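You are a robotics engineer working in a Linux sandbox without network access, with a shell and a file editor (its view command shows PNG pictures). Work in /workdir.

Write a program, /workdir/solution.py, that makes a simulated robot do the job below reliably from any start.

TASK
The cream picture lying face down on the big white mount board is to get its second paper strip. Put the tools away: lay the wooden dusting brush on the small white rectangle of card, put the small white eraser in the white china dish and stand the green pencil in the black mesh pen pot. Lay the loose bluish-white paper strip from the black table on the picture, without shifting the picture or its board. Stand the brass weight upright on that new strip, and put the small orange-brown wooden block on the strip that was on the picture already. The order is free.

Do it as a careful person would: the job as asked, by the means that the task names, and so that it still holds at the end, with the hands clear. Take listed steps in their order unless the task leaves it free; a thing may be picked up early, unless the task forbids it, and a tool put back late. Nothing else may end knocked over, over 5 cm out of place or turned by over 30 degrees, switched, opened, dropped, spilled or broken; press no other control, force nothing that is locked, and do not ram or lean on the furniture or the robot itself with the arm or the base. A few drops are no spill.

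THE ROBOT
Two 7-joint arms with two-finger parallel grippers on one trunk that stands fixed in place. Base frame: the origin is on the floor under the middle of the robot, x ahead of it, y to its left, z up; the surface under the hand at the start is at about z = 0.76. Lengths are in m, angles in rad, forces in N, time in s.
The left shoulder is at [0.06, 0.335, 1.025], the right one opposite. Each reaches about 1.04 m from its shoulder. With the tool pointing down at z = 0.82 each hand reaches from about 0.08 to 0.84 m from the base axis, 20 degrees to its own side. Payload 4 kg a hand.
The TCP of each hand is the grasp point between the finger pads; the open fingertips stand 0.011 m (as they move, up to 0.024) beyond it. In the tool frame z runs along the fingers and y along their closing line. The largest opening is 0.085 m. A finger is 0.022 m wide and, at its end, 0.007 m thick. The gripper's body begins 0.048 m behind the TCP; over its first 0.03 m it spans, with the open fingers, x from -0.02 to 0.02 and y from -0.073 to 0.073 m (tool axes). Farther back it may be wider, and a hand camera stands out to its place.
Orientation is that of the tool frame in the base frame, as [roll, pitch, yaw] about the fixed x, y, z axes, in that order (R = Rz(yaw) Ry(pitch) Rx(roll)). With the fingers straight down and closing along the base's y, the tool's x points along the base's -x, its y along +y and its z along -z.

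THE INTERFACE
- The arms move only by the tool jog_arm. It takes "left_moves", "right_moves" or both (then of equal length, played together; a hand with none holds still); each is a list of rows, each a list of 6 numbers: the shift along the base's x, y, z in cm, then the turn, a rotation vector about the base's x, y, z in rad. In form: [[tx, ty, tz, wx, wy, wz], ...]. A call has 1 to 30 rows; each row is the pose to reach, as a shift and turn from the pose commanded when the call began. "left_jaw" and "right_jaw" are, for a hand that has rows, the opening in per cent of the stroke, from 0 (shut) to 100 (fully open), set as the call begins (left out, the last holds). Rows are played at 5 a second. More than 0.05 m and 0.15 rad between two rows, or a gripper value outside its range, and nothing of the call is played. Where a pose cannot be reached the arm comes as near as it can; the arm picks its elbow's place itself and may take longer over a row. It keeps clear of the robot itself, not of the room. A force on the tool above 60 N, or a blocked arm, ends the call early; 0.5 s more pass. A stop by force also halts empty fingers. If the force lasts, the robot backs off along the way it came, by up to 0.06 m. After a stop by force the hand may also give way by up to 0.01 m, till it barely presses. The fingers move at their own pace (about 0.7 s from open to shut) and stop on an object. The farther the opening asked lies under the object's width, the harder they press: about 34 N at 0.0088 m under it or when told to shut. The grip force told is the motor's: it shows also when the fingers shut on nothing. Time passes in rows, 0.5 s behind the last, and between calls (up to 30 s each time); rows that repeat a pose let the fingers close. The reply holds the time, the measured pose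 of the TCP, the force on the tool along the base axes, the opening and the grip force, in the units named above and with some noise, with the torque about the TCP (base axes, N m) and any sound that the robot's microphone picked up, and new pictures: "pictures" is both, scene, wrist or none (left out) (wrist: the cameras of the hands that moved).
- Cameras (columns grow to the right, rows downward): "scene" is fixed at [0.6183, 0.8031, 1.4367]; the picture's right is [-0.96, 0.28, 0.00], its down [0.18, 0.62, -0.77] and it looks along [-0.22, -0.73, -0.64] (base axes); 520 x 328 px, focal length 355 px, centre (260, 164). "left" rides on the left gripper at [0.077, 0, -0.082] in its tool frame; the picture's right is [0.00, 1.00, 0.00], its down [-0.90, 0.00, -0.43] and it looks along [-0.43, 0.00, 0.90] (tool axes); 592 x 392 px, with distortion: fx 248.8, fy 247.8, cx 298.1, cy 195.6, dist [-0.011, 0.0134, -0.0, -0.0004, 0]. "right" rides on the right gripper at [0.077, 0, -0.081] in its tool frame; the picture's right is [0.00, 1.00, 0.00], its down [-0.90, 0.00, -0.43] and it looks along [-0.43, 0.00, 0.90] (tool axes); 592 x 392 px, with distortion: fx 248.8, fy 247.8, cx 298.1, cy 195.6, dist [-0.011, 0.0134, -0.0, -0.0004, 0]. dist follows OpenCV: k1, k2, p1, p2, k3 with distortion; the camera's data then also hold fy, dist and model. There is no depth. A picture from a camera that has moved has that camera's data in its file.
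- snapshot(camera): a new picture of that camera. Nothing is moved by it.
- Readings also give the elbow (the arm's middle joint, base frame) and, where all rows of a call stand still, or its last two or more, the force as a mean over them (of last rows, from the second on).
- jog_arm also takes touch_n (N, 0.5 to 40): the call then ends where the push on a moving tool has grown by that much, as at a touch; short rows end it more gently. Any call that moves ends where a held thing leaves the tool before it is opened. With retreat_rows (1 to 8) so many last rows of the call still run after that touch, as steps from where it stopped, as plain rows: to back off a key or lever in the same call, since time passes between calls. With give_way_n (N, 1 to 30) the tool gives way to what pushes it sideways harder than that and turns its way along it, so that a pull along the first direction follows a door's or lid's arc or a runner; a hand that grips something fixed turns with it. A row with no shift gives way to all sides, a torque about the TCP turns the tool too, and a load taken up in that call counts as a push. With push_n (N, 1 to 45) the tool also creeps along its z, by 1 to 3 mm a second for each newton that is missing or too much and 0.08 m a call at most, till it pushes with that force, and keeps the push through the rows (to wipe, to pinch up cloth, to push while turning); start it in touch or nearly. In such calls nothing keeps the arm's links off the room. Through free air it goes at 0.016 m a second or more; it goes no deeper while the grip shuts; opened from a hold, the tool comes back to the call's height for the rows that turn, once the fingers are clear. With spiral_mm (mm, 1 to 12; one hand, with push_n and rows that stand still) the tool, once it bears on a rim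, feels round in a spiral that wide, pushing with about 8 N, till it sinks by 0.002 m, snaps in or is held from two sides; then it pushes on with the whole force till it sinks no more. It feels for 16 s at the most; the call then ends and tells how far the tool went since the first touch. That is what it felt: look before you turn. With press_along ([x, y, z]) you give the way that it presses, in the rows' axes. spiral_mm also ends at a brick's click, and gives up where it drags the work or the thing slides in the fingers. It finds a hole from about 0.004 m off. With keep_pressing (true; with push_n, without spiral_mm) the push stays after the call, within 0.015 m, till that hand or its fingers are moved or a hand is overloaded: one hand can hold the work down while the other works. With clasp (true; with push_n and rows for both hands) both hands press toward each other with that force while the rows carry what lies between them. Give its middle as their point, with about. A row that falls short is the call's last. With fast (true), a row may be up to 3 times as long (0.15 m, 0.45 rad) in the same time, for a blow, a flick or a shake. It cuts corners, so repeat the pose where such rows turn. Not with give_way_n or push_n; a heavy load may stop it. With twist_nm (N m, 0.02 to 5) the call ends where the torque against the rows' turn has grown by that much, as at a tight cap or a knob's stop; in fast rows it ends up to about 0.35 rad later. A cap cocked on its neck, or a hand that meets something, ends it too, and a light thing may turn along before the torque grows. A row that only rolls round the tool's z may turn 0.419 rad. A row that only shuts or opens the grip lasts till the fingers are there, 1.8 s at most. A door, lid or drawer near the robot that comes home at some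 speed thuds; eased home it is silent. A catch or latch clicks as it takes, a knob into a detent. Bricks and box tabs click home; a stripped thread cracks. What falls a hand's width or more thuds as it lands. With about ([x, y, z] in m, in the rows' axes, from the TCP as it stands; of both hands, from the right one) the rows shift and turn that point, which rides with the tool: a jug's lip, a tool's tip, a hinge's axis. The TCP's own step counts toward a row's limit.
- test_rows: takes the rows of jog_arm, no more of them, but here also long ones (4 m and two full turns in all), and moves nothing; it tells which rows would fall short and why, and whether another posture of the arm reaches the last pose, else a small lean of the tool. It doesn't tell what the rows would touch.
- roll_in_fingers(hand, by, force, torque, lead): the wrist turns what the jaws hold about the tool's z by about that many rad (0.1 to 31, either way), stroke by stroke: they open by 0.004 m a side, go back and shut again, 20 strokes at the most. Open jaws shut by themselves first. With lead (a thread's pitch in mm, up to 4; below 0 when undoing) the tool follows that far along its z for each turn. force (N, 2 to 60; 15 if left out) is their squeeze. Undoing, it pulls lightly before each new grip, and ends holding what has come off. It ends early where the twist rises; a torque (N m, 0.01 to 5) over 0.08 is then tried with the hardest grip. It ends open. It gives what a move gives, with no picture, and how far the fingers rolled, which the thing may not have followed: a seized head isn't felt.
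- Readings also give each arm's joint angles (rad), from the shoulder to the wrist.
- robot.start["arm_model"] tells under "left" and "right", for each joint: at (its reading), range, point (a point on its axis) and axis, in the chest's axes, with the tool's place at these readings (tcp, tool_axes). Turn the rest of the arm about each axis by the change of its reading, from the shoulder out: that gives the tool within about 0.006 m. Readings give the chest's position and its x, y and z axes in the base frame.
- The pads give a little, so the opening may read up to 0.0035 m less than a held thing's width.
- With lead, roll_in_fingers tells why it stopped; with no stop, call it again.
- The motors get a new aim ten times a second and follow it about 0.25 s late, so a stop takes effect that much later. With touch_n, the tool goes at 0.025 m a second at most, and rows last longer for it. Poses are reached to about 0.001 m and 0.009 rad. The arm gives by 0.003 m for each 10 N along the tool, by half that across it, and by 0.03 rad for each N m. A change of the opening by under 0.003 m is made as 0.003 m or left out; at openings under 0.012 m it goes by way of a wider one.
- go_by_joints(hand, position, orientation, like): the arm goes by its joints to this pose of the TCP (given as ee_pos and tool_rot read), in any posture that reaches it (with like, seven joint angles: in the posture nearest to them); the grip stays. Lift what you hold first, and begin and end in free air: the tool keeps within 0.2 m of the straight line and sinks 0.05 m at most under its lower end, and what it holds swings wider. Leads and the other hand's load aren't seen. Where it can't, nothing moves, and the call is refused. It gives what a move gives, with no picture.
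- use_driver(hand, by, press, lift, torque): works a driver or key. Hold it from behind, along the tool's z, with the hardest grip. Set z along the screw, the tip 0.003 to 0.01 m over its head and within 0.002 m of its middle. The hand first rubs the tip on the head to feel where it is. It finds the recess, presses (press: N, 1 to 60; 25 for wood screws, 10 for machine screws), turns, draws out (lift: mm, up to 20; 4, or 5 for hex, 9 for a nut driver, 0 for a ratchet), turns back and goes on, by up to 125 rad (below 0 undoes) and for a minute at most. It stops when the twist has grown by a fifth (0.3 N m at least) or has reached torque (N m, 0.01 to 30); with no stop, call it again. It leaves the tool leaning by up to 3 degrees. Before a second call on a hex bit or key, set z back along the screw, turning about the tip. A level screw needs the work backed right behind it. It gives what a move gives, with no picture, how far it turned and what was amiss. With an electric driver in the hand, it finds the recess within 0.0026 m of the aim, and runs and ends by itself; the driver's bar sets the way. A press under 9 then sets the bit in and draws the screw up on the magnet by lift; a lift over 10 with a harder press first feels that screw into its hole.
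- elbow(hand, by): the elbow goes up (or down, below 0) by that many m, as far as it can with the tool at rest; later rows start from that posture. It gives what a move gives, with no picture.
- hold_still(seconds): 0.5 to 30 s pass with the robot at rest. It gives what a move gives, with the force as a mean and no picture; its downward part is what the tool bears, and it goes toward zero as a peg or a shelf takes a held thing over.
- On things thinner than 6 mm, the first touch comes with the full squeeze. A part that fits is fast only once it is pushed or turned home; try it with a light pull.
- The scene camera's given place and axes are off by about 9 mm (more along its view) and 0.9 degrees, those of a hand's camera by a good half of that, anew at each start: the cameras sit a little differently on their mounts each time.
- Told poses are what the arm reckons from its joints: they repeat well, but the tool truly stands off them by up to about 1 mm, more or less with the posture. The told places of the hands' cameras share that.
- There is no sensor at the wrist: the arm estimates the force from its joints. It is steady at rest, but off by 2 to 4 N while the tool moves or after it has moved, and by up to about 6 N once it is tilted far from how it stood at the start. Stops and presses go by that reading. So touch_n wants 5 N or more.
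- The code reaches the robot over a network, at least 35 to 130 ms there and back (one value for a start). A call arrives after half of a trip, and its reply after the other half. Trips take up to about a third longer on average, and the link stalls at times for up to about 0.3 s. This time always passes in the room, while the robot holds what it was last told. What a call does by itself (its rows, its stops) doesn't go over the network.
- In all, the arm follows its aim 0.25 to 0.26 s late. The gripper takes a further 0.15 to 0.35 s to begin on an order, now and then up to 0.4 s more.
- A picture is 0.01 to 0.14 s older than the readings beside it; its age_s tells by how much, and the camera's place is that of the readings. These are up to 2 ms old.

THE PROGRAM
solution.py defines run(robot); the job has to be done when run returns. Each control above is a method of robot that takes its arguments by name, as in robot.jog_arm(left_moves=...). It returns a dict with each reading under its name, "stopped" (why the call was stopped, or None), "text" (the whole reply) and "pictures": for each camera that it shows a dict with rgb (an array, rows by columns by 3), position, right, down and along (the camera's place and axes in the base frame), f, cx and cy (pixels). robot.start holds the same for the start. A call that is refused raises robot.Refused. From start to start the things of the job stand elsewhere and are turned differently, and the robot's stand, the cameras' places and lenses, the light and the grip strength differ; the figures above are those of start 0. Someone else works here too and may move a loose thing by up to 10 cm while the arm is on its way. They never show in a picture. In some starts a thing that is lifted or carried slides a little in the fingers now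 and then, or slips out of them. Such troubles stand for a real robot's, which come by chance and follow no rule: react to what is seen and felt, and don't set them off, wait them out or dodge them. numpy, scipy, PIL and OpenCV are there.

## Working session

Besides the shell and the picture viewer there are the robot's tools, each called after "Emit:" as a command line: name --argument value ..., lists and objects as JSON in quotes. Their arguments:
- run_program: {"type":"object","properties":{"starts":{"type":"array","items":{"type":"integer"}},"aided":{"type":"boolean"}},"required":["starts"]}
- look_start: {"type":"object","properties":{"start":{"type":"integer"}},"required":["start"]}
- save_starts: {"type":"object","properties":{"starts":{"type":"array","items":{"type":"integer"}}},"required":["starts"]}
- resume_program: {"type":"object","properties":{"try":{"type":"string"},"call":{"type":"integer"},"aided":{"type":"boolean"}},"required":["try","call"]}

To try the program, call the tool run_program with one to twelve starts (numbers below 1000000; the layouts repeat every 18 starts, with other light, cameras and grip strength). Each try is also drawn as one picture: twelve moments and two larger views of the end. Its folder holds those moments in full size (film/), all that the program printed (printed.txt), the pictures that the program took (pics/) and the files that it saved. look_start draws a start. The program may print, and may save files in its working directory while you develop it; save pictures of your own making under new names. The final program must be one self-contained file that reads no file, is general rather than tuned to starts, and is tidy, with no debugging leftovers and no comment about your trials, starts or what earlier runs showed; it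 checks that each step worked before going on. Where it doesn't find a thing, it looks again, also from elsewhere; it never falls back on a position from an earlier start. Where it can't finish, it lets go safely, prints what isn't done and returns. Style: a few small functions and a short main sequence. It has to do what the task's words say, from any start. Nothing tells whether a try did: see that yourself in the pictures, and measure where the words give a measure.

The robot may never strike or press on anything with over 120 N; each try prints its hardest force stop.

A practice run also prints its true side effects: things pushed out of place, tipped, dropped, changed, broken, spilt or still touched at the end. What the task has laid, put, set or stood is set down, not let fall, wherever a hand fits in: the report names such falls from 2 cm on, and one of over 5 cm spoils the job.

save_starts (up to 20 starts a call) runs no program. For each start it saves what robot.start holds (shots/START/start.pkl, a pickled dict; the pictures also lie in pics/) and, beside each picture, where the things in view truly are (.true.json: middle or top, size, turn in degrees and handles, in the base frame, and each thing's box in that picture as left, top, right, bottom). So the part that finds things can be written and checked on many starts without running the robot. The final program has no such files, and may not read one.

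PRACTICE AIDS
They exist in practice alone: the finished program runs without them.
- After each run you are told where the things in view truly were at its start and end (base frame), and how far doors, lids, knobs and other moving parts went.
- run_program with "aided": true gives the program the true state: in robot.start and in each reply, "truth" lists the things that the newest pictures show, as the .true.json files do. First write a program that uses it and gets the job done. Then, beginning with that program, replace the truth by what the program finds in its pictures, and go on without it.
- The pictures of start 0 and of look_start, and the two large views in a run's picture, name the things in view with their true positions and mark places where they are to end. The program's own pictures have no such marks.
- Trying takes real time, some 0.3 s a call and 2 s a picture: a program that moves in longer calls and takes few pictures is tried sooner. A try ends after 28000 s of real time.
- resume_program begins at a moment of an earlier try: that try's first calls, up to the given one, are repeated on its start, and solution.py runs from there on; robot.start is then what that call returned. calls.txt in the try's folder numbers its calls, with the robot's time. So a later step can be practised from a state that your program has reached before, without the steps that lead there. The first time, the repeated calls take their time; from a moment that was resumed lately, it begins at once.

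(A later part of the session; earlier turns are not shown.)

```bash
cd /workdir && cat src/b_vision.py
```

```text
# ---------------------------------------------------------------- seeing

def ramp(x, low, high):
    return np.clip((x - low) / (high - low), 0, 1)


def blur(image, sigma):
    return cv2.GaussianBlur(image, (0, 0), max(sigma, 0.3))


class View:
    """One picture from a hand camera, with the maps of colour and texture that things are found by."""

    def __init__(self, picture, arm):
        self.picture, self.arm = picture, arm
        self.told_axes = np.array([picture["right"], picture["down"], picture["along"]])
        rgb = picture["rgb"].astype(np.float32)
        self.clear = np.ones(rgb.shape[:2], np.uint8)
        for points in [lattice(box) for box in hand_boxes(arm.opening)[:7]] + arm.load:
            outline = self.project(arm.pos + points @ arm.rot.T, np.zeros(6))
            cv2.fillConvexPoly(self.clear, cv2.convexHull(outline.clip(-3e3, 3e3).astype(np.int32)), 0)
        self.clear = cv2.erode(self.clear, np.ones((21, 21), np.uint8)).astype(np.float32)
        soft = blur(rgb, 1.5)
        neutral = (np.ptp(soft, axis=2) < 0.25 * soft.max(2)) & (soft.max(2) < 250) & (self.clear > 0)
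        cast = np.median(soft[neutral] / (soft[neutral].mean(1, keepdims=True) + 0.1), axis=0)
        self.rgb = blur(rgb / cast, 0.6)
        self.hue, self.sat, self.value = cv2.split(cv2.cvtColor(self.rgb, cv2.COLOR_RGB2HSV))
        self.grey = self.rgb[..., 1]
        self.pixel = (self.eye[2] - TABLE_Z) / picture["f"]
        self.maps = {}

    @property
    def eye(self):
        return self.pose(self.arm.mount)[0]

    def pose(self, mount):
        """The camera's place and axes, corrected by the mount's shift and turn (in camera axes)."""
        return self.picture["position"] + mount[:3] @ self.told_axes, turn(mount[3:]) @ self.told_axes

    def project(self, points, mount=None):
        eye, axes = self.pose(self.arm.mount if mount is None else mount)
        local = (points - eye) @ axes.T
        flat = local[..., :2] / np.maximum(local[..., 2:], 0.005)
        radius = np.minimum((flat ** 2).sum(-1, keepdims=True), 3)
        lens = self.picture
        k1, k2 = lens.get("dist", (0, 0))[:2]
        focal = [lens["f"], lens.get("fy", lens["f"])]
        return flat * (1 + k1 * radius + k2 * radius ** 2) * focal + [lens["cx"], lens["cy"]]

    def sample(self, image, points, mount=None):
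        """Values of an image at points of the room; 0 outside the picture."""
        pixels = self.project(points, mount)
        return ndimage.map_coordinates(image, [pixels[..., 1], pixels[..., 0]], order=1)

    def surroundings(self, size):
        window = min(int(size / self.pixel) | 1, 151)
        return cv2.medianBlur(self.grey.clip(0, 255).astype(np.uint8), max(window, 3)).astype(np.float32)

    def tint(self, low, high, soft, dull, vivid):
        hue = ramp(self.hue, low - soft, low) * ramp(self.hue, high + soft, high)
        return hue * ramp(self.sat, dull, vivid) * ramp(self.value, 55, 85)

    def map(self, name):
        if name not in self.maps:
            self.maps[name] = MAPS[name](self).astype(np.float32)
        return self.maps[name]


def relief_map(view, operation, size, grain):
    """How much paler (top hat) or darker (black hat) colourless features under that size are than their ground."""
    window = cv2.getStructuringElement(cv2.MORPH_ELLIPSE, (int(np.clip(size / view.pixel, 3, 81)) | 1,) * 2)
    relief = cv2.morphologyEx(np.log(blur(view.grey, grain / view.pixel) + 20), operation, window)
    return relief * (view.grey > 65) * ramp(view.sat, 0.42, 0.32)


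def wire_map(view):
    """Fine lines within dark ground."""
    ground = view.surroundings(0.012)
    lines = blur(np.abs(blur(view.grey, 0.0006 / view.pixel) - ground) / (ground + 10), 0.001 / view.pixel)
    dark = cv2.erode(ramp(view.value, 150, 110), np.ones((5, 5), np.uint8)) * ramp(view.sat, 0.45, 0.3)
    return ramp(lines, 0.02, 0.08) * dark


def bluish_map(view):
    """Paper that is bluer than the other paper in the picture."""
    red, green, blue = cv2.split(blur(view.rgb, 1.0))
    paper = view.map("white") > 0.9
    blueness = (blue - green) / (green + 10)
    plain = np.percentile(blueness[paper], 35) if paper.any() else 0
    return ramp(blueness - plain, 0.005, 0.04) * view.map("white")


MAPS = {
    "bright": lambda v: ramp(v.grey, 90, 145),
    "white": lambda v: v.map("bright") * ramp(v.sat, 0.3, 0.2),
    "beige": lambda v: v.tint(26, 44, 8, 0.08, 0.2),
    "wood": lambda v: v.tint(28, 42, 6, 0.2, 0.36),
    "orange": lambda v: v.tint(20, 31, 3.5, 0.32, 0.48),
    "brass": lambda v: v.tint(38, 56, 5, 0.32, 0.48),
    "green": lambda v: ramp((v.grey - v.rgb[..., 0]) / (v.grey + 20), 0.04, 0.17) * ramp(v.hue, 195, 175),
    "sleeve": lambda v: ramp(relief_map(v, cv2.MORPH_TOPHAT, 0.03, 0.0007), 0.06, 0.18),
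    "print": lambda v: ramp(blur(relief_map(v, cv2.MORPH_BLACKHAT, 0.012, 0.0004), 0.0015 / v.pixel), 0.03, 0.12),
    "wire": wire_map,
    "bluish": bluish_map,
}


def edge(polygon, low, high, count=10):
    """Points round an anticlockwise outline, as rows of x, y, outward normal, foot and top height."""
    rows = []
    for a, b in zip(np.array(polygon), np.roll(polygon, -1, axis=0)):
        normal = np.array([b[1] - a[1], a[0] - b[0]]) / np.linalg.norm(b - a)
        rows += [[*(a + (b - a) * (i + 0.5) / count), *normal, low, high] for i in range(count)]
    return np.array(rows)


def oblong(length, width, low, high, shift=0.0, count=10):
    return edge(np.array([(-1, -1), (1, -1), (1, 1), (-1, 1)]) * [length / 2, width / 2] + [shift, 0], low, high, count)


def ring(radius, low, high, sense=1):
    angles = sense * np.linspace(0, 2 * np.pi, 60, endpoint=False)
    return edge(radius * np.c_[np.cos(angles), np.sin(angles)], low, high, 1)


def mirrored(side, low, high):
    return edge([(x, -y) for x, y in side] + side[::-1], low, high, 4)


def leaning(width, foot, top):
    """The two sides of a rod that rises between two points, each given as its way along and its height."""
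    return np.array([[x, side * width / 2, 0, side, z, z] for side in (1, -1) for x, z in np.linspace(foot, top, 8)])


@dataclass(eq=False)
class Kind:
    """What a thing looks like: its size, its outlines under the names of the maps they stand out on, the width
    of their edges, the least score of a true match, the turn after which it looks the same (0 if it is round),
    and what it lies on or in, with how far outside of that its middle may be."""
    name: str
    size: tuple
    parts: dict
    grain: float
    least: float
    period: float = np.pi
    host: tuple = ()

    @property
    def radius(self):
        return np.hypot(*self.size[:2]) / 2 if self.period else self.size[0] / 2

    def outside(self, place, points):
        """How far points lie outside the thing's footprint."""
        flat = np.abs(place.offset(points)[..., :2])
        if not self.period:
            return np.linalg.norm(flat, axis=-1) - self.radius
        return (flat - np.divide(self.size[:2], 2)).max(-1)


@dataclass
class Sighting:
    pos: np.ndarray
    yaw: float
    score: float = 1.0
    seen: float = 1.0

    def at(self, along, across=0.0, up=0.0):
        return self.pos + turn(UP * self.yaw) @ [along, across, up]

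    def offset(self, points):
        return (points - self.pos) @ turn(UP * self.yaw)


BRUSH_WOOD = [(-0.088, 0.005), (-0.077, 0.011), (-0.055, 0.0107), (-0.027, 0.0085), (0.001, 0.0115),
              (0.018, 0.026), (0.0275, 0.027)]
BRUSH_HAIR = [(0.052, 0.0275), (0.0875, 0.0295)]
BOARD = Kind("board", (0.365, 0.234, 0.002), {"bright": oblong(0.365, 0.234, 0.001, 0.001, count=25)}, 0.006, 0.62)
CARD = Kind("card", (0.17, 0.08, 0.001), {"bright": oblong(0.17, 0.08, 0.001, 0.001)}, 0.004, 0.66)
STRIP = Kind("loose strip", (0.297, 0.046, 0.001), {"white": oblong(0.297, 0.046, 0.001, 0.001)}, 0.004, 0.66)
OLD_STRIP = Kind("first strip", STRIP.size, {"bluish": STRIP.parts["white"]}, 0.005, 0.3, host=(BOARD, -0.02))
NEW_STRIP = Kind("second strip", STRIP.size, OLD_STRIP.parts, 0.005, 0.3, host=(BOARD, 0.12))
DISH = Kind("dish", (0.124, 0.124, 0.041), {"bright": ring(0.061, 0.039, 0.039)}, 0.004, 0.5, 0)
POT = Kind("pen pot", (0.08, 0.08, 0.098),
           {"wire": np.r_[ring(0.0425, 0.097, 0.097), ring(0.0345, 0.003, 0.003, -1)]}, 0.0035, 0.25, 0)
WEIGHT = Kind("weight", (0.05, 0.05, 0.044), {"brass": ring(0.0245, 0.017, 0.017)}, 0.003, 0.45, 0)
BLOCK = Kind("block", (0.075, 0.02, 0.014), {"orange": oblong(0.075, 0.02, 0.002, 0.014)}, 0.003, 0.5)
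PENCIL = Kind("pencil", (0.17, 0.008, 0.008), {"green": oblong(0.149, 0.0075, 0.004, 0.004, -0.0105),
              "beige": oblong(0.014, 0.006, 0.004, 0.004, 0.071, 2)}, 0.0025, 0.4, 2 * np.pi)
ERASER = Kind("eraser", (0.043, 0.017, 0.013), {"print": oblong(0.048, 0.024, 0.004, 0.008),
              "sleeve": oblong(0.038, 0.018, 0.013, 0.013)}, 0.0025, 0.3)
DISHED_ERASER = Kind("eraser in the dish", ERASER.size, {"sleeve": oblong(0.038, 0.018, 0.015, 0.015)},
                     0.0025, 0.5, host=(DISH, -0.02))
POTTED_PENCIL = Kind("pencil in the pot", (0.12, 0.12, 0.155), {"green": leaning(0.0075, (0.018, 0.075), (0.049, 0.125))},
                     0.0025, 0.5, 2 * np.pi, host=(POT, 0.01))
BRUSH = Kind("brush", (0.175, 0.058, 0.01),
             {"wood": np.r_[mirrored(BRUSH_WOOD, 0.003, 0.009), mirrored(BRUSH_HAIR, 0.003, 0.008)]},
             0.003, 0.5, 2 * np.pi)


def outline_at(outline, pos, yaw, eye=None):
    """Points and outward normals of an outline in the room, as it shows from the eye."""
    spin = turn(UP * yaw)[:, :2].T
    points, normals = outline[:, :2] @ spin + pos, outline[:, 2:4] @ spin
    low, high = outline[:, 4:].T
    near_side = 0.5 if eye is None else ramp(((eye - points) * normals).sum(1), -0.005, 0.005)
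    points[:, 2] += high + (low - high) * near_side
    return points, normals


def search(view, kind, centre, radius, allowed):
    """The best rough match of a thing's outlines on a grid over the table."""
    cell = kind.grain
    half = int(kind.radius / cell) + 4
    count = int(radius / cell) + half
    steps = np.arange(-count, count + 1) * cell
    grid = np.stack(np.meshgrid(centre[0] + steps, centre[1] + steps, [TABLE_Z], indexing="ij"), -1)[:, :, 0]
    layers = []
    for name, outline in kind.parts.items():
        image = blur(view.map(name), 0.6 * cell / view.pixel) * view.clear
        heights = outline[:, 4:].mean(1)
        layers += [(view.sample(image, grid + UP * z) / len(outline), outline[heights == z]) for z in set(heights)]
    places = grid[half:-half, half:-half]
    barred = 9.0 * ~allowed(places)
    best = Sighting(places[0, 0], 0.0, -1.0)
    for yaw in np.linspace(0, kind.period, int(kind.period * half / 2) + 1, endpoint=False):
        score = -barred
        for layer, outline in layers:
            points, normals = outline_at(outline, 0, yaw)
            kernel = np.zeros((2 * half + 1,) * 2, np.float32)
            for sign in (1, -1):
                np.add.at(kernel, tuple(np.rint(points / cell - sign * normals).astype(int).T[:2] + half), sign)
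            score = score + cv2.matchTemplate(layer, kernel, cv2.TM_CCORR) / len(kind.parts)
        top = np.unravel_index(score.argmax(), score.shape)
        if score[top] > best.score:
            best = Sighting(places[top], yaw, score[top])
    return best


def refine(view, kind, rough):
    """Shift and turn a match to where the contrast across its outlines is greatest."""
    images = [blur(view.map(name), 0.6 * kind.grain / view.pixel) for name in kind.parts]

    def placed(x):
        x = x * kind.grain
        return Sighting(rough.at(x[0], x[1]), rough.yaw + x[2] / kind.radius * (kind.period > 0))

    def contrast(image, outline, sighting):
        points, normals = outline_at(outline, sighting.pos, sighting.yaw, view.eye)
        pairs = np.array([points - normals * kind.grain, points + normals * kind.grain])
        (inner, outer), seen = view.sample(image, pairs), view.sample(view.clear, pairs).min(0)
        return np.mean((inner - outer) * seen), seen.mean()

    def rating(x):
        return np.mean([contrast(*part, placed(x)) for part in zip(images, kind.parts.values())], axis=0)

    fit = minimize(lambda x: 2e-4 * (x @ x) - rating(x)[0], np.zeros(3), method="Nelder-Mead",
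                   options={"initial_simplex": np.r_[np.zeros((1, 3)), np.eye(3)], "xatol": 0.03, "fatol": 1e-3})
    best = placed(fit.x)
    best.score, best.seen = rating(fit.x)
    return best


def calibrate(views, board):
    """Correct the hand cameras' mounts so that all views agree on the board; gives its true place."""
    arms = list(dict.fromkeys(view.arm for view in views))
    fields = []
    for view in views:
        paper = ndimage.binary_fill_holes(view.grey > 120)
        fields.append(ndimage.distance_transform_edt(~paper) - ndimage.distance_transform_edt(paper))
    fields = [blur(field - 0.5 * np.sign(field), 1.0) for field in fields]

    def misfit(x, used):
        points = outline_at(BOARD.parts["bright"], board.pos + [x[0], x[1], 0], board.yaw + x[2])[0]
        mounts = dict(zip(arms, x[4:].reshape(-1, 6)))
        gaps = [view.sample(field, points[use], mounts[view.arm]) - x[3] for view, field, use in zip(views, fields, used)]
        return np.concatenate(gaps + [x[4:] / np.tile([0.01] * 3 + [0.02] * 3, len(arms))])

    x = np.r_[np.zeros(4), np.concatenate([arm.mount for arm in arms])]
    for tolerance in (4.0, 0.5):
        points = outline_at(BOARD.parts["bright"], board.pos + [x[0], x[1], 0], board.yaw + x[2])[0]
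        inset = [cv2.erode(view.clear, np.ones((15, 15), np.uint8), borderValue=0) for view in views]
        used = [view.sample(clear, points) > 0.99 for view, clear in zip(views, inset)]
        x = least_squares(misfit, x, args=(used,), loss="cauchy", f_scale=tolerance, x_scale="jac").x
        for arm, mount in zip(arms, x[4:].reshape(-1, 6)):
            arm.mount = mount
    return Sighting(board.pos + [x[0], x[1], 0], board.yaw + x[2])
```

```bash
cd /workdir && cat src/c_bench.py; cat src/x_dev.py
```

```text
# ---------------------------------------------------------------- keeping track of the table

CAMERA = np.array([0.077, 0.0, -0.082])
CELL = 0.005
GRID = np.stack(np.meshgrid(np.arange(0.1, 1.1, CELL), np.arange(-0.7, 0.8, CELL), [TABLE_Z], indexing="ij"), -1)[:, :, 0]
CLUTTER_HEIGHT = 0.032
FLOORS = {BOARD: 0.0015, CARD: 0.001, DISH: 0.004}
TWINS = {OLD_STRIP: NEW_STRIP, NEW_STRIP: OLD_STRIP}


class Places(dict):
    def __missing__(self, kind):
        raise Setback(f"the {kind.name} has not been found")


class Bench:
    """Where things are, and the looks that keep this up to date."""

    def __init__(self, robot):
        self.robot = robot
        self.arms = [Arm(robot, "left"), Arm(robot, "right")]
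        self.at = Places()
        self.clutter = np.ones(GRID.shape[:2])

    def other(self, arm):
        return self.arms[arm is self.arms[0]]

    def frame(self, kind):
        """A thing's pose, with the origin on what it lies on."""
        place = self.at[kind]
        floor = max((height for under, height in FLOORS.items()
                     if under in self.at and under.outside(self.at[under], place.pos) < 0), default=0)
        return Pose(place.at(0, 0, floor), turn(UP * place.yaw))

    def clearance(self, points, *ignored):
        """How far each point is from everything that stands on the table."""
        cells = np.moveaxis((points - GRID[0, 0])[..., :2] / CELL, -1, 0)
        height = points[..., 2] - TABLE_Z
        gaps = [np.maximum(ndimage.map_coordinates(self.clutter, cells, order=1, mode="nearest"), height - CLUTTER_HEIGHT)]
        gaps += [np.maximum(kind.outside(place, points), height - kind.size[2])
                 for kind, place in self.at.items() if kind.size[2] > 0.005 and kind not in ignored]
        return np.min(gaps, axis=0)

    def safe(self, pose):
        """The pose, raised if need be until the hand can swing over everything."""
        tallest = max(kind.size[2] for kind in [POT, *self.at])
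        lowest = pose.place(hand_points(0.02))[:, 2].min()
        return pose.raised(max(TABLE_Z + tallest + 0.06 - lowest, 0))

    def swing(self, arm, pose):
        """Take an empty hand up, and over to a place above the pose."""
        above = self.safe(arm.pose)
        if above.pos[2] > arm.pos[2] + 0.005:
            arm.move(above)
        pos, rot = self.safe(pose)
        arm.swing(arm.within_reach(pos, rot), rot)
        if arm.opening < STROKE - 0.005:
            arm.grip(STROKE)

    def park(self, arm):
        rest = Pose(arm.shoulder + [0.34, arm.side * 0.25, 0], attitude(arm.side * 0.6))
        if np.linalg.norm(arm.pos - rest.pos) > 0.05:
            self.swing(arm, rest)

    def travel(self, arm, pose):
        self.park(self.other(arm))
        self.swing(arm, pose)

    def view(self, arm):
        return View(self.robot.snapshot(camera=arm.name)["pictures"][arm.name], arm)

    def vantage(self, arm, point, distance, pitches=(0.2, 0.0, 0.4, -0.2, 0.6, -0.4, 0.8, -0.6, 1.0), aside=0.0):
        """A pose that has the point in good view of the hand's camera."""
        for pitch in pitches:
            rot = attitude(bearing(point - arm.shoulder) + aside, pitch)
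            pose = self.safe(Pose(point - rot @ (CAMERA + distance * np.array([-0.25, 0, 0.97])), rot))
            if arm.reaches(*pose):
                break
        return pose

    def look_at(self, point, distance=0.3, aside=0.0):
        arm = min(self.arms, key=lambda arm: np.linalg.norm(point - arm.shoulder))
        self.travel(arm, self.vantage(arm, point, distance, aside=aside))
        return self.view(arm)

    def sweep(self):
        """Views straight down that cover the table within reach."""
        for arm, out in product(self.arms[::-1], (0.53, 0.72)):
            rot = attitude(0, 0.3 if out < 0.6 else 0.44)
            self.travel(arm, Pose([out, 0.04 + arm.side * 0.26, TABLE_Z + 0.4] - rot @ CAMERA, rot))
            yield self.view(arm)

    def allowed(self, kind, places):
        """Where a thing may be, to tell it from others that look much like it."""
        fit = np.full(places.shape[:-1], True)
        if kind.host:
            host, margin = kind.host
            fit &= host.outside(self.at[host], places) < margin
        if kind in (ERASER, STRIP):
            fit &= self.clearance(places, ERASER) > 0.004
        if TWINS.get(kind) in self.at:
            fit &= kind.outside(self.at[TWINS[kind]], places) > 0.01
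        return fit

    def match(self, view, kind, centre, radius):
        found = search(view, kind, centre, radius, lambda places: self.allowed(kind, places))
        if found.score > 0.4 * kind.least:
            found = refine(view, kind, found)
            found.score *= self.allowed(kind, found.pos[None])[0]
        return found

    def locate(self, view, kind, known=None, radius=0.13):
        """Find a thing at or near its last known place; gives how far it has moved, or None."""
        known = known or self.at[kind]
        near = refine(view, kind, known)
        if near.seen < 0.2:
            return None
        found = self.match(view, kind, known.pos, radius)
        enough = max(found.score - 0.05, 0.8 * kind.least * max(near.seen, 0.5))
        if near.score > enough and self.allowed(kind, near.pos[None])[0]:
            found = near
        elif found.score < kind.least:
            return None
        turned = wrap(found.yaw - known.yaw, kind.period) if kind.period else 0.0
        self.at[kind] = Sighting(found.pos, known.yaw + turned, found.score)
        return np.linalg.norm(found.pos - known.pos) + abs(turned) * kind.radius

    def spot(self, views, kind):
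        """Find a thing anywhere in the views."""
        best = max((self.match(view, kind, view.eye, 0.4) for view in views), key=lambda found: found.score)
        if best.score > kind.least:
            self.at[kind] = best
        return best.score > kind.least

    def find(self, kind, placed=None):
        """Look for a thing, also as it shows once placed: where it was, from other sides and all over the table."""
        last = self.at.get(placed) or self.at.get(kind)
        near = (self.look_at(last.pos, *side) for side in ((0.3, 0), (0.36, 0.9), (0.36, -0.9)) if last)
        spots = (np.array([x, y, TABLE_Z]) for y, x in product((0.4, 0.15, -0.1, -0.35), (0.4, 0.6, 0.8)))
        for views in (near, chain(self.sweep(), map(self.look_at, spots))):
            for view in views:
                for look in dict.fromkeys([placed or kind, kind]):
                    if self.locate(view, look, last, 0.2) is not None if views is near else self.spot([view], look):
                        if look is not placed:
                            self.at.pop(placed, None)
                        return view
        raise Setback(f"the {kind.name} is nowhere to be seen")

    def map_clutter(self, views):
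        """Distances from whatever else shows pale on the black table."""
        points = GRID + UP * 0.025
        seen = np.array([view.sample(view.clear, points) > 0.99 for view in views])
        pale = np.array([view.sample(view.value, points) > 105 for view in views])
        solid = (pale | ~seen).all(0) & seen.any(0)
        for kind, place in self.at.items():
            solid &= kind.outside(place, GRID) > 0.02
        patches, _ = ndimage.label(solid)
        solid &= np.bincount(patches.ravel())[patches] * CELL ** 2 > 0.001
        solid = ndimage.binary_fill_holes(ndimage.binary_closing(solid, iterations=3))
        self.clutter = (ndimage.distance_transform_edt(~solid) - 0.5) * CELL

    def survey(self):
        pictures = self.robot.start["pictures"]
        views = [View(pictures[arm.name], arm) for arm in self.arms] + list(self.sweep())
        if not self.spot(views, BOARD):
            self.find(BOARD)
        for arm, distance, aside in zip(self.arms[::-1], (0.36, 0.3), (0.0, -1.3)):
            self.travel(arm, self.vantage(arm, self.at[BOARD].pos, distance, aside=aside))
            views.append(self.view(arm))
        self.at[BOARD] = calibrate(views, self.at[BOARD])
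        for kind in (CARD, STRIP, OLD_STRIP, DISH, POT, WEIGHT, BLOCK, PENCIL, BRUSH, ERASER):
            if kind is ERASER:
                self.map_clutter(views)
            if not self.spot(views, kind):
                with suppress(Setback):
                    self.find(kind)


import pickle, time, traceback, builtins
DEV = dict(jobs=None)
LOG = []
TRUTH = {}
VIEWS = []
NAMES = {DISHED_ERASER: 'eraser', POTTED_PENCIL: 'green pencil', BOARD: 'white mount board', CARD: 'mount board offcut', STRIP: 'paper strip', NEW_STRIP: 'paper strip', OLD_STRIP: "picture's paper strip", DISH: 'white china dish', POT: 'pen pot', WEIGHT: 'brass paper weight', BLOCK: 'pine offcut', PENCIL: 'green pencil', ERASER: 'eraser', BRUSH: 'flat dusting brush'}
NOW = [0.0, 0]
def log(*a):
    LOG.append('%6.1f #%d ' % tuple(NOW) + ' '.join(str(x) for x in a))
def print(*a):
    log('PRINT', *a); builtins.print('%.0f' % NOW[0], *a)
def note_truth(r):
    for t in r.get('truth') or []:
        o = TRUTH.get(t['name'])
        if o and np.linalg.norm(np.subtract(o['centre'], t['centre'])) > 0.0015:
            log('   truth', t['name'], o['centre'], '->', t['centre'], 'yaw', o.get('yaw'), t.get('yaw'), 'tilt', t.get('tilt'), t.get('top_z'))
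        if not o or np.linalg.norm(np.subtract(o['centre'], t['centre'])) > 0.0015: TRUTH[t['name']] = t
        LAST[t['name']] = t; FIRST.setdefault(t['name'], t)
LAST = {}
class Logged:
    def __init__(s, robot): s.robot = robot; s.start = robot.start; s.Refused = robot.Refused; note_truth(robot.start)
    def __getattr__(s, name):
        def call(**k):
            NOW[1] += 1
            try: r = getattr(s.robot, name)(**k)
            except s.robot.Refused as e:
                log('REFUSED', name, str(e)[:300]); raise
            NOW[0] = r.get('time', NOW[0])
            if name != 'snapshot':
                h = k.get('hand') or ('left' if 'left_moves' in k else 'right')
                log(name, h[0], len(k.get(h + '_moves', [])), {a: (round(b, 1) if isinstance(b, float) else b) for a, b in k.items() if a in ('touch_n', 'push_n', h + '_jaw')},
                    np.round(r[h + '_ee_pos'], 4).tolist(), 'w%.4f' % r[h + '_gripper_width'], 'F', np.round(r[h + '_ft_force']).astype(int).tolist(), 'q', np.round(r[h + '_joint angles'], 1).tolist(), (r['stopped'] or '')[:90],
                    *[l[:160] for l in r['text'].split('\n') if 'sound' in l or 'short' in l or 'heard' in l])
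            note_truth(r)
            return r
        return call
def mark(bench, arm, tag):
    bench.robot.snapshot(camera='scene'); bench.view(arm)
    t = LAST.get('paper strip'); log('MARK', tag, t and (t['corners'], t['top_z'], t['lies_open']))
def _err(kind, s):
    t = LAST.get(NAMES[kind])
    if not t: return ''
    d = (s.pos - t['centre'])[:2] * 1000
    return 'err %.1f %.1f' % tuple(d)
_view, _locate, _spot, _choose, _run = Bench.view, Bench.locate, Bench.spot, choose, run
def view_(s, arm):
    v = _view(s, arm); VIEWS.append(dict(call=NOW[1], hand=arm.name, pic=v.picture, pos=arm.pos, rot=arm.rot, opening=arm.opening, load=arm.load, mount=arm.mount, at={k.name: (p.pos, p.yaw) for k, p in s.at.items()}, truth=dict(LAST)))
    return v
def locate_(s, view, kind, *a):
    m = _locate(s, view, kind, *a); p = s.at.get(kind) or a[0]
    log('  locate', kind.name, None if m is None else 'moved %.4f score %.2f' % (m, p.score), np.round(p.pos[:2], 4).tolist(), 'yaw %.0f' % np.degrees(p.yaw), _err(kind, p)); return m
def spot_(s, views, kind):
    ok = _spot(s, views, kind); p = s.at.get(kind)
    log('  spot', kind.name, ok, *(('score %.2f' % p.score, np.round(p.pos[:2], 4).tolist(), _err(kind, p)) if ok else ())); return ok
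def choose_(bench, job, whim):
    p = _choose(bench, job, whim); log('PLAN', job.thing.name, p.arm.name, 'cost %.2f' % p.cost, p.hold, 'pitch %.2f' % np.arctan2(p.grip.rot[2, 0], -p.grip.rot[2, 2]), 'tilt %.2f' % p.pick.rot[2, 1]); return p
Bench.view, Bench.locate, Bench.spot, choose = view_, locate_, spot_, choose_
FIRST = {}
def report():
    g = lambda n: np.array(LAST[n]['centre'])
    try:
        shift = lambda n: np.abs(np.subtract(LAST[n].get('own_corners', LAST[n]['centre']), FIRST[n].get('own_corners', FIRST[n]['centre']))).max() * 1e3
        return 'picture %.0f board %.0f old %.0f' % tuple(map(shift, ('watercolour picture', 'white mount board', "picture's paper strip")))
    except Exception as e: return repr(e)
_carry, _move, _draw = carry, Arm.move, draw
DROPS = {}
def carry(bench, kind, plan, goal):
    fr = DROPS.get(kind.name)
    if not fr: return _carry(bench, kind, plan, goal)
    f = fr.pop(0); arm = plan.arm
    def cut(*way, **k):
        _move(arm, *way[:max(int(len(way) * f), 1)], **k); log('INJECT drop', kind.name, f)
        arm.grip(plan.hold.width + 0.01); arm.grip(0); return False
    arm.move = cut
    try: return _carry(bench, kind, plan, goal)
    finally: del arm.move
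def move_(arm, *way, **k):
    if DROPS.get('strip') and 0.05 < arm.opening < 0.06 and not arm.load and k.get('step') == 0.012 and np.linalg.norm(way[0].pos - arm.pos) > 0.3:
        f = DROPS['strip'].pop(0); _move(arm, Pose(arm.pos + (way[0].pos - arm.pos) * f, way[0].rot), **k); log('INJECT drop strip', f); arm.grip(STROKE)
    return _move(arm, *way, **k)
Arm.move = move_
def draw(bench, kind, goal, whim):
    if 'shift' in DROPS:
        dx, dy, dyaw = DROPS.pop('shift'); s = bench.at[STRIP]; old = Sighting(s.pos, s.yaw)
        _draw(bench, kind, Sighting(s.pos + [dx, dy, 0], s.yaw + dyaw), 0); bench.at[STRIP] = old; log('INJECT shift')
    return _draw(bench, kind, goal, whim)
def run(robot):
    key = '%.4f' % robot.start['left_ee_pos'][0]
    DEV.update(DEV.get('by', {}).get(key, {})); DROPS.update(DEV.get('drops', {}))
    if DEV['jobs']: JOBS[:] = [JOBS[i] for i in DEV['jobs']]
    try: _run(Logged(robot))
    except Exception: print(traceback.format_exc())
    finally:
        log('END', report())
        open('log.txt', 'w').write('\n'.join(LOG) + '\n'); pickle.dump(VIEWS, open('views.pkl', 'wb'))
```

```bash
cd /workdir && sed -n 95,125p runs/016_start15/log.txt | cut -c1-200; echo ......; sed -n 145,210p runs/016_start16/log.txt | cut -c1-200
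```

```text
 148.6 #72   locate eraser in the dish moved 0.0016 score 0.64 [0.4821, -0.2009] yaw -46 err 1.1 -2.9
 148.6 #72   locate dish moved 0.0021 score 0.81 [0.4796, -0.1991] yaw 0 err -0.4 -1.1
 148.6 #72 PLAN block left cost 0.81 Hold(along=0, width=0.02, tips=0.004, cost=0.0) pitch -0.13 tilt 0.00
 151.9 #73 go_by_joints r 0 {} [0.4032, -0.5838, 1.0242] w0.0852 F [-1, 0, 0] q [-0.6, 0.3, 0.0, 1.6, -0.0, 1.3, 0.0] 
 157.1 #74 go_by_joints l 0 {} [0.7276, 0.1778, 0.9438] w0.0852 F [-2, 1, 0] q [0.2, 1.1, 0.0, 0.4, -0.2, 1.7, -1.5] 
 157.1 #75   locate block moved 0.0047 score 0.82 [0.7471, 0.175] yaw 74 err 2.1 -1.0
 158.8 #76 jog_arm l 5 {'left_jaw': 58.8} [0.7478, 0.1777, 0.8494] w0.0504 F [-1, 0, 0] q [0.2, 1.2, -0.0, 0.4, -0.1, 1.5, -1.5] 
 158.8 #77   locate block moved 0.0011 score 0.73 [0.7466, 0.1759] yaw 74 err 1.6 -0.1
 160.1 #78 jog_arm l 1 {'left_jaw': 47.1} [0.7469, 0.1784, 0.839] w0.0404 F [-1, 0, -1] q [0.2, 1.2, -0.0, 0.4, -0.1, 1.5, -1.5] 
 162.7 #79 jog_arm l 10 {'touch_n': 8} [0.7475, 0.1787, 0.7897] w0.0404 F [-2, -1, -1] q [0.2, 1.2, -0.0, 0.5, -0.1, 1.4, -1.4] 
 164.1 #80 jog_arm l 1 {'left_jaw': 0.0} [0.7475, 0.1787, 0.79] w0.0199 F [-2, -1, -1] q [0.2, 1.2, -0.0, 0.5, -0.1, 1.4, -1.4] 
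 168.1 #81 jog_arm l 17 {} [0.4824, 0.282, 0.8152] w0.0199 F [0, 0, 0] q [0.0, 0.6, -0.0, 1.9, -0.2, 0.6, -1.5] 
 168.1 #81    truth pine offcut [0.745, 0.176, 0.767] -> [0.481, 0.278, 0.793] yaw 75.0 92.0 tilt 1 None
 168.1 #82   locate first strip moved 0.0064 score 0.15 [0.4847, 0.2844] yaw 92 err 2.7 4.4
 169.0 #83 jog_arm l 1 {} [0.4847, 0.2873, 0.8148] w0.0199 F [-1, -1, -1] q [-0.0, 0.6, -0.0, 1.9, -0.2, 0.6, -1.5] 
 169.0 #83    truth pine offcut [0.481, 0.278, 0.793] -> [0.484, 0.284, 0.792] yaw 92.0 92.0 tilt 0 None
 170.1 #84 jog_arm l 3 {'touch_n': 7} [0.484, 0.2872, 0.803] w0.0199 F [-1, 0, -1] q [-0.0, 0.6, -0.0, 1.9, -0.2, 0.6, -1.4] 
 170.1 #84    truth pine offcut [0.484, 0.284, 0.792] -> [0.483, 0.283, 0.78] yaw 92.0 92.0 tilt 0 None
 172.8 #85 jog_arm l 11 {'touch_n': 5} [0.4848, 0.287, 0.7929] w0.0199 F [-1, 1, 0] q [-0.0, 0.6, -0.0, 1.9, -0.2, 0.6, -1.4] 
 172.8 #85    truth watercolour picture [0.425, 0.27, 0.761] -> [0.432, 0.271, 0.761] yaw None None tilt None 0.764
 172.8 #85    truth pine offcut [0.483, 0.283, 0.78] -> [0.484, 0.283, 0.768] yaw 92.0 92.0 tilt 1 None
 172.8 #85    truth picture's paper strip [0.482, 0.28, 0.762] -> [0.489, 0.28, 0.762] yaw None None tilt None 0.764
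 174.0 #86 jog_arm l 1 {'left_jaw': 40.0} [0.4846, 0.2871, 0.7918] w0.0340 F [0, 1, 0] q [-0.0, 0.6, -0.0, 1.9, -0.2, 0.6, -1.4] 
 175.1 #87 jog_arm l 3 {} [0.4846, 0.2868, 0.8229] w0.0340 F [-1, 0, -1] q [-0.0, 0.6, -0.0, 1.9, -0.2, 0.7, -1.5] 
 176.6 #88 jog_arm l 4 {} [0.4846, 0.2869, 0.9439] w0.0340 F [-2, 1, -1] q [0.0, 0.4, 0.0, 1.7, -0.2, 1.0, -1.5] 
 181.8 #89 go_by_joints l 0 {} [0.4412, 0.2894, 0.9645] w0.0340 F [-1, 0, -2] q [0.0, 0.1, -0.1, 2.0, 0.0, 0.8, 0.0] 
 183.3 #90 jog_arm l 1 {'left_jaw': 100.0} [0.4412, 0.2895, 0.9645] w0.0852 F [-1, 0, -2] q [0.0, 0.1, -0.1, 2.0, 0.0, 0.8, 0.0] 
 183.3 #91   locate block moved 0.0028 score 0.83 [0.4843, 0.282] yaw 91 err 0.3 -1.0
 183.3 #91   locate first strip moved 0.0089 score 0.74 [0.49, 0.2791] yaw 92 err 1.0 -0.9
 186.8 #92 go_by_joints l 0 {} [0.372, -0.0195, 0.9418] w0.0852 F [-2, 0, -1] q [0.8, 0.5, -0.0, 1.6, 0.0, 1.1, -0.9] 
 186.8 #93   locate loose strip moved 0.0065 score 0.85 [0.3786, -0.1326] yaw 91 err -1.4 -2.6
......
 210.5 #109 jog_arm l 6 {'left_jaw': 100.0} [0.4275, -0.0712, 0.8311] w0.0851 F [0, -1, 0] q [0.8, 0.8, -0.0, 1.4, 0.0, 0.9, -0.9] 
 210.5 #110   locate loose strip moved 0.0006 score 0.51 [0.4313, -0.1804] yaw 92 err 1.3 -0.4
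 211.6 #111 jog_arm l 1 {'left_jaw': 100.0} [0.4278, -0.0722, 0.8215] w0.0851 F [0, 1, 1] q [0.8, 0.8, -0.0, 1.4, 0.0, 0.9, -0.9] 
 214.1 #112 jog_arm l 9 {'touch_n': 8} [0.4277, -0.0719, 0.7794] w0.0851 F [-2, 1, 0] q [0.8, 0.8, -0.0, 1.5, 0.0, 0.8, -0.9] 
 216.0 #113 jog_arm l 9 {'touch_n': 5} [0.428, -0.0721, 0.7717] w0.0851 F [-1, 1, 2] q [0.8, 0.9, -0.0, 1.5, 0.0, 0.8, -0.9] stopped in row 7 (left hand): the force on the tool changed by as much as w
 217.1 #114 jog_arm l 2 {'push_n': 8} [0.4281, -0.0728, 0.7712] w0.0858 F [-2, 1, 6] q [0.8, 0.9, -0.0, 1.5, 0.0, 0.8, -0.9] 
 219.8 #115 jog_arm l 6 {'push_n': 8, 'left_jaw': 64.7} [0.429, -0.0733, 0.7804] w0.0553 F [-1, 0, 10] q [0.8, 0.8, -0.0, 1.5, 0.0, 0.8, -0.9] 
 219.8 #115    truth paper strip [0.43, -0.18, 0.76] -> [0.431, -0.169, 0.765] yaw None None tilt None 0.789
 221.5 #116 jog_arm l 5 {} [0.4269, -0.0702, 0.7958] w0.0539 F [-1, 0, 0] q [0.8, 0.8, 0.0, 1.5, 0.0, 0.9, -0.9] 
 221.5 #116    truth paper strip [0.431, -0.169, 0.765] -> [0.429, -0.166, 0.77] yaw None None tilt None 0.804
 223.1 #117 jog_arm l 5 {} [0.4314, -0.0109, 0.797] w0.0539 F [-1, -1, 0] q [0.7, 0.7, -0.0, 1.6, 0.0, 0.8, -0.8] 
 223.1 #117    truth paper strip [0.429, -0.166, 0.77] -> [0.43, -0.107, 0.77] yaw None None tilt None 0.806
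 223.1 #117 INJECT drop strip 0.15
 224.5 #118 jog_arm l 1 {'left_jaw': 100.0} [0.4313, -0.0107, 0.7969] w0.0851 F [-1, -1, 0] q [0.7, 0.7, -0.0, 1.6, 0.0, 0.8, -0.8] 
 224.5 #118    truth paper strip [0.43, -0.107, 0.77] -> [0.429, -0.119, 0.761] yaw None None tilt None 0.768
 231.0 #119 jog_arm l 29 {} [0.4564, 0.3262, 0.8017] w0.0851 F [-1, 1, 1] q [-0.0, 0.6, -0.1, 2.0, 0.1, 0.6, -0.1] 
 232.4 #120 jog_arm l 4 {} [0.4564, 0.3264, 0.7896] w0.0851 F [-1, 1, 1] q [-0.0, 0.6, -0.1, 2.0, 0.1, 0.5, -0.1] 
 233.3 #121 jog_arm l 1 {'left_jaw': 100.0} [0.4566, 0.3264, 0.7899] w0.0851 F [-1, 1, 1] q [-0.0, 0.6, -0.1, 2.0, 0.1, 0.5, -0.1] 
 234.9 #122 jog_arm l 5 {} [0.4563, 0.3258, 0.8302] w0.0851 F [-1, 0, 0] q [-0.0, 0.5, -0.1, 2.0, 0.1, 0.6, -0.1] 
 236.1 #123 jog_arm l 3 {} [0.4561, 0.3263, 0.9422] w0.0851 F [0, 0, 0] q [-0.1, 0.3, -0.1, 1.8, 0.0, 1.0, -0.1] 
 237.8 #124 go_by_joints l 0 {} [0.4594, 0.2178, 0.9686] w0.0851 F [0, 2, 0] q [0.3, 0.3, 0.0, 1.7, -0.0, 1.1, -0.0] 
 237.8 #125   locate second strip None [0.461, 0.2178] yaw 92 err 32.0 336.8
 237.8 #125   locate loose strip None [0.4313, -0.1804] yaw 92 err 2.3 -61.4
 242.4 #126 go_by_joints l 0 {} [0.4287, 0.194, 1.024] w0.0851 F [-1, 0, 0] q [0.5, 0.2, -0.0, 1.8, 0.2, 1.1, -1.2] 
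 242.4 #127   locate second strip None [0.461, 0.2178] yaw 92 err 32.0 336.8
 242.4 #127   locate loose strip None [0.4313, -0.1804] yaw 92 err 2.3 -61.4
 250.4 #128 go_by_joints l 0 {} [0.4449, 0.2544, 1.0247] w0.0851 F [0, 0, 1] q [0.0, 0.2, -0.0, 1.8, -0.2, 1.1, 1.2] 
 250.4 #129   locate second strip None [0.461, 0.2178] yaw 92 err 32.0 336.8
 250.4 #129   locate loose strip None [0.4313, -0.1804] yaw 92 err 2.3 -61.4
 254.9 #130 go_by_joints l 0 {} [0.4036, 0.5759, 1.0245] w0.0851 F [-1, 0, 1] q [-0.6, 0.3, 0.0, 1.6, -0.0, 1.3, 0.0] 
 258.1 #131 go_by_joints r 0 {} [0.4867, -0.2179, 1.0592] w0.0851 F [2, -2, 1] q [0.3, 0.1, -0.0, 1.7, 0.1, 1.0, -0.4] 
 258.1 #132   spot second strip False
 258.1 #132   spot loose strip True score 0.70 [0.4283, -0.1211] err -0.7 -2.1
 258.1 #132   locate board moved 0.0012 score 0.44 [0.4765, 0.2182] yaw 92 err 0.5 0.2
 261.8 #133 go_by_joints r 0 {} [0.4026, -0.5848, 1.025] w0.0851 F [3, 0, -1] q [-0.6, 0.3, 0.0, 1.6, -0.0, 1.3, 0.0] 
 266.1 #134 go_by_joints l 0 {} [0.4264, -0.0133, 0.9429] w0.0851 F [0, 0, 0] q [0.7, 0.5, -0.0, 1.5, 0.0, 1.1, -0.8] 
 266.1 #135   locate loose strip moved 0.0028 score 0.76 [0.4301, -0.1202] yaw 91 err 1.1 -1.2
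 268.1 #136 jog_arm l 6 {'left_jaw': 100.0} [0.428, -0.0106, 0.8308] w0.0851 F [0, 0, 1] q [0.7, 0.7, -0.0, 1.6, 0.0, 0.8, -0.8] 
 268.1 #137   locate loose strip moved 0.0014 score 0.43 [0.4296, -0.1212] yaw 91 err 0.6 -2.2
 269.2 #138 jog_arm l 1 {'left_jaw': 100.0} [0.4271, -0.0132, 0.8219] w0.0851 F [0, 1, 1] q [0.8, 0.7, 0.0, 1.6, 0.0, 0.8, -0.8] 
 271.7 #139 jog_arm l 9 {'touch_n': 8} [0.4277, -0.0128, 0.7787] w0.0851 F [0, 1, 1] q [0.7, 0.8, -0.0, 1.6, 0.0, 0.7, -0.8] 
 273.7 #140 jog_arm l 8 {'touch_n': 5} [0.4273, -0.0128, 0.7722] w0.0851 F [-1, 2, 2] q [0.7, 0.8, 0.0, 1.7, 0.0, 0.7, -0.8] stopped in row 7 (left hand): the force on the tool changed by as much as w
 274.8 #141 jog_arm l 2 {'push_n': 8} [0.4276, -0.0129, 0.7716] w0.0851 F [-1, 3, 6] q [0.8, 0.8, 0.0, 1.6, 0.0, 0.7, -0.8] 
 277.7 #142 jog_arm l 6 {'push_n': 8, 'left_jaw': 64.7} [0.4291, -0.0141, 0.7809] w0.0549 F [1, 2, 8] q [0.7, 0.8, -0.0, 1.6, 0.0, 0.7, -0.8] 
 277.7 #142    truth paper strip [0.429, -0.119, 0.761] -> [0.43, -0.109, 0.765] yaw None None tilt None 0.791
 277.7 #142    truth watercolour picture [0.475, 0.22, 0.761] -> [0.476, 0.206, 0.761] yaw None None tilt None 0.762
 277.7 #142    truth pine offcut [0.532, 0.23, 0.768] -> [0.533, 0.216, 0.768] yaw 92.0 93.0 tilt 3 None
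 277.7 #142    truth picture's paper strip [0.532, 0.23, 0.762] -> [0.534, 0.216, 0.762] yaw None None tilt None 0.763
 277.7 #142    truth white mount board [0.476, 0.218, 0.761] -> [0.478, 0.202, 0.761] yaw -88.0 -87.0 tilt 0 None
 279.3 #143 jog_arm l 5 {} [0.4255, -0.0114, 0.7952] w0.0536 F [0, 0, -1] q [0.7, 0.7, 0.0, 1.6, -0.0, 0.8, -0.8] stopped in row 5 (left hand): the held thing left the tool; the commanded pose is now 
 279.3 #143    truth paper strip [0.43, -0.109, 0.765] -> [0.428, -0.107, 0.767] yaw None None tilt None 0.795
 285.7 #144 jog_arm l 29 {} [0.456, 0.3259, 0.8021] w0.0536 F [-2, 0, 0] q [-0.0, 0.6, -0.1, 2.0, 0.0, 0.6, -0.1] 
 285.7 #144    truth paper strip [0.428, -0.107, 0.767] -> [0.463, 0.217, 0.768] yaw None None tilt None 0.782
 287.2 #145 jog_arm l 4 {} [0.4564, 0.326, 0.7894] w0.0536 F [-2, 0, 2] q [-0.0, 0.6, -0.0, 2.0, 0.0, 0.5, -0.1] 
 287.2 #145    truth paper strip [0.463, 0.217, 0.768] -> [0.463, 0.218, 0.763] yaw None None tilt None 0.774
 288.4 #146 jog_arm l 1 {'left_jaw': 100.0} [0.4568, 0.3258, 0.7898] w0.0851 F [-2, 0, 1] q [-0.0, 0.6, -0.0, 2.0, 0.0, 0.5, -0.1] 
 288.4 #146    truth paper strip [0.463, 0.218, 0.763] -> [0.464, 0.208, 0.767] yaw None None tilt None 0.791
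 290.0 #147 jog_arm l 5 {} [0.4566, 0.3261, 0.8298] w0.0851 F [-2, 0, 0] q [-0.0, 0.5, -0.1, 2.0, 0.0, 0.6, -0.1] 
 290.0 #147    truth paper strip [0.464, 0.208, 0.767] -> [0.464, 0.216, 0.765] yaw None None tilt None 0.786
 291.4 #148 jog_arm l 3 {} [0.457, 0.3259, 0.9425] w0.0851 F [0, 0, 0] q [-0.0, 0.3, -0.1, 1.8, 0.0, 1.0, -0.1] 
 293.0 #149 go_by_joints l 0 {} [0.4589, 0.218, 0.9693] w0.0851 F [-1, 1, 0] q [0.3, 0.3, 0.0, 1.7, -0.0, 1.1, 0.0] 
 293.0 #150   locate second strip moved 0.0093 score 0.52 [0.4644, 0.2156] yaw 94 err 0.4 -0.4
 293.0 #150   locate board moved 0.0169 score 0.66 [0.4786, 0.2028] yaw 93 err 0.6 0.8
 293.0 #150 PLAN weight left cost 0.89 Hold(along=0, width=0.05, tips=0.004, cost=0.0) pitch -0.13 tilt 0.00
 302.2 #151 go_by_joints l 0 {} [0.7359, 0.114, 0.9429] w0.0851 F [0, 0, 1] q [0.3, 1.0, 0.1, 0.5, -0.1, 1.5, -2.6] 
 302.2 #152   locate weight moved 0.0027 score 0.85 [0.7374, 0.1149] yaw 0 err 0.4 1.9
```

```bash
cd /workdir && ls shots | head -40 | tr '\n' ' '; ls shots/0 shots/0/pics; cat tp.py | head -40; grep -h "truth pine offcut" runs/01[3-6]*/log.txt | awk '{print}' | grep -E "0\.76[6-9]\] yaw|0\.77[0-2]\] yaw" | cut -c1-140 | tail -30
```

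```text
0 1 10 11 12 13 14 15 16 17 2 3 4 5 6 7 8 9 shots/0:
pics
start.pkl

shots/0/pics:
000_left.json
000_left.png
000_left.true.json
000_right.json
000_right.png
000_right.true.json
000_scene.json
000_scene.png
000_scene.true.json
import sys,types,time,numpy as np
from lib_dev import load
M=types.ModuleType('M'); sys.modules['M']=M
exec(''.join(open('src/'+f).read() for f in('a_motion.py','b_vision.py','c_bench.py','d_jobs.py')),M.__dict__)
from M import *
NAMES={BOARD:'white mount board',CARD:'mount board offcut',STRIP:'paper strip',OLD_STRIP:"picture's paper strip",DISH:'white china dish',POT:'pen pot',WEIGHT:'brass paper weight',BLOCK:'pine offcut',PENCIL:'green pencil',ERASER:'eraser',BRUSH:'flat dusting brush'}
def true(T,k):
    t=T[NAMES[k]]; p=np.r_[t['centre'][:2],0.76]
    if 'own_corners' in t: c=np.array(t['own_corners']); return Sighting(p,bearing(c[1]-c[0]))
    return Sighting(p,np.radians(t['yaw'])+(np.pi/2 if k is CARD else 0))
def bench_of(i):
    s,T=load(i)
    class Rb: start=s
    b=Bench(Rb); b.at={k:true(T,k) for k in NAMES}
    c=np.array(T['white mount board']['centre'])+[0.289,-0.489,0]; solid=(abs(GRID[...,0]-c[0])<0.132)&(abs(GRID[...,1]-c[1])<0.197)
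    b.clutter=(ndimage.distance_transform_edt(~solid)-0.5)*CELL
    return b
def pitch(r): return np.arctan2(r[2,0],-r[2,2])
if __name__=='__main__':
  for i in map(int,sys.argv[1:]):
    b=bench_of(i); o=[]; t=time.time()
    for j in JOBS:
        if j.thing is STRIP: f=b.at[OLD_STRIP]; al,ac,_=f.offset(b.at[BOARD].pos); b.at[NEW_STRIP]=Sighting(f.at(al,np.copysign(.072,ac)),f.yaw); continue
        try:
            p=choose(b,j,0); a=b.frame(j.thing)@p.pick; g=b.frame(j.home)@p.rest@p.grip
            gap=b.clearance(a.place(hand_points(p.hold.opening)),j.thing).min()
            o.append('%s %s c%.1f h%d p%.2f/%.2f g%d'%(j.thing.name[:3],p.arm.name[0],p.cost,j.holds.index(p.hold),pitch(a.rot),pitch(g.rot),gap*1000)+(' T%.1f'%p.pick.rot[2,1] if abs(p.pick.rot[2,1])>.01 else ''))
            r=b.frame(j.home)@p.rest; b.at[j.thing]=Sighting(np.r_[r.pos[:2],.76],bearing(r.rot[:,0]))
        except Setback as e: o.append('!!'+j.thing.name); b.at.pop(j.thing)
    print(i,' | '.join(o),'%.0fs'%(time.time()-t))
 155.8 #63    truth pine offcut [0.433, 0.381, 0.782] -> [0.433, 0.38, 0.772] yaw 92.0 92.0 tilt 1 None
 157.2 #64    truth pine offcut [0.433, 0.38, 0.772] -> [0.433, 0.38, 0.768] yaw 92.0 93.0 tilt 3 None
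 144.8 #64    truth pine offcut [0.532, 0.181, 0.781] -> [0.532, 0.181, 0.771] yaw -87.0 -88.0 tilt 0 None
 146.0 #65    truth pine offcut [0.532, 0.181, 0.771] -> [0.531, 0.181, 0.768] yaw -88.0 -88.0 tilt 3 None
 142.8 #64    truth pine offcut [0.481, 0.33, 0.781] -> [0.481, 0.33, 0.772] yaw -87.0 -88.0 tilt 0 None
 144.0 #65    truth pine offcut [0.481, 0.33, 0.772] -> [0.48, 0.329, 0.768] yaw -88.0 -87.0 tilt 3 None
 144.4 #65    truth pine offcut [0.433, 0.23, 0.781] -> [0.433, 0.23, 0.771] yaw -88.0 -87.0 tilt 1 None
 145.6 #66    truth pine offcut [0.433, 0.23, 0.771] -> [0.433, 0.23, 0.768] yaw -87.0 -87.0 tilt 3 None
 232.5 #119    truth pine offcut [0.432, 0.281, 0.77] -> [0.433, 0.281, 0.768] yaw 92.0 92.0 tilt 3 None
 134.6 #63    truth pine offcut [0.443, 0.228, 0.799] -> [0.445, 0.23, 0.769] yaw 72.0 70.0 tilt 2 None
 171.4 #85    truth pine offcut [0.433, 0.28, 0.77] -> [0.434, 0.279, 0.768] yaw -89.0 -88.0 tilt 3 None
 174.7 #83    truth pine offcut [0.483, 0.383, 0.781] -> [0.484, 0.383, 0.772] yaw -88.0 -88.0 tilt 0 None
 175.8 #84    truth pine offcut [0.484, 0.383, 0.772] -> [0.483, 0.383, 0.768] yaw -88.0 -88.0 tilt 3 None
 242.7 #132    truth pine offcut [0.621, 0.223, 0.799] -> [0.621, 0.225, 0.767] yaw 81.0 81.0 tilt 0 None
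 279.3 #153    truth pine offcut [0.482, 0.327, 0.778] -> [0.483, 0.327, 0.768] yaw -91.0 -91.0 tilt 0 None
 163.6 #81    truth pine offcut [0.433, 0.28, 0.781] -> [0.433, 0.28, 0.769] yaw 93.0 93.0 tilt 0 None
 165.7 #83    truth pine offcut [0.432, 0.28, 0.78] -> [0.432, 0.281, 0.769] yaw 92.0 92.0 tilt 0 None
 172.8 #85    truth pine offcut [0.483, 0.283, 0.78] -> [0.484, 0.283, 0.768] yaw 92.0 92.0 tilt 1 None
 252.3 #134    truth pine offcut [0.484, 0.283, 0.768] -> [0.482, 0.283, 0.768] yaw 92.0 92.0 tilt 3 None
 166.9 #80    truth pine offcut [0.563, 0.248, 0.794] -> [0.564, 0.248, 0.769] yaw 123.0 121.0 tilt 1 None
 196.3 #101    truth pine offcut [0.532, 0.23, 0.77] -> [0.532, 0.23, 0.768] yaw 92.0 92.0 tilt 3 None
 277.7 #142    truth pine offcut [0.532, 0.23, 0.768] -> [0.533, 0.216, 0.768] yaw 92.0 93.0 tilt 3 None
```

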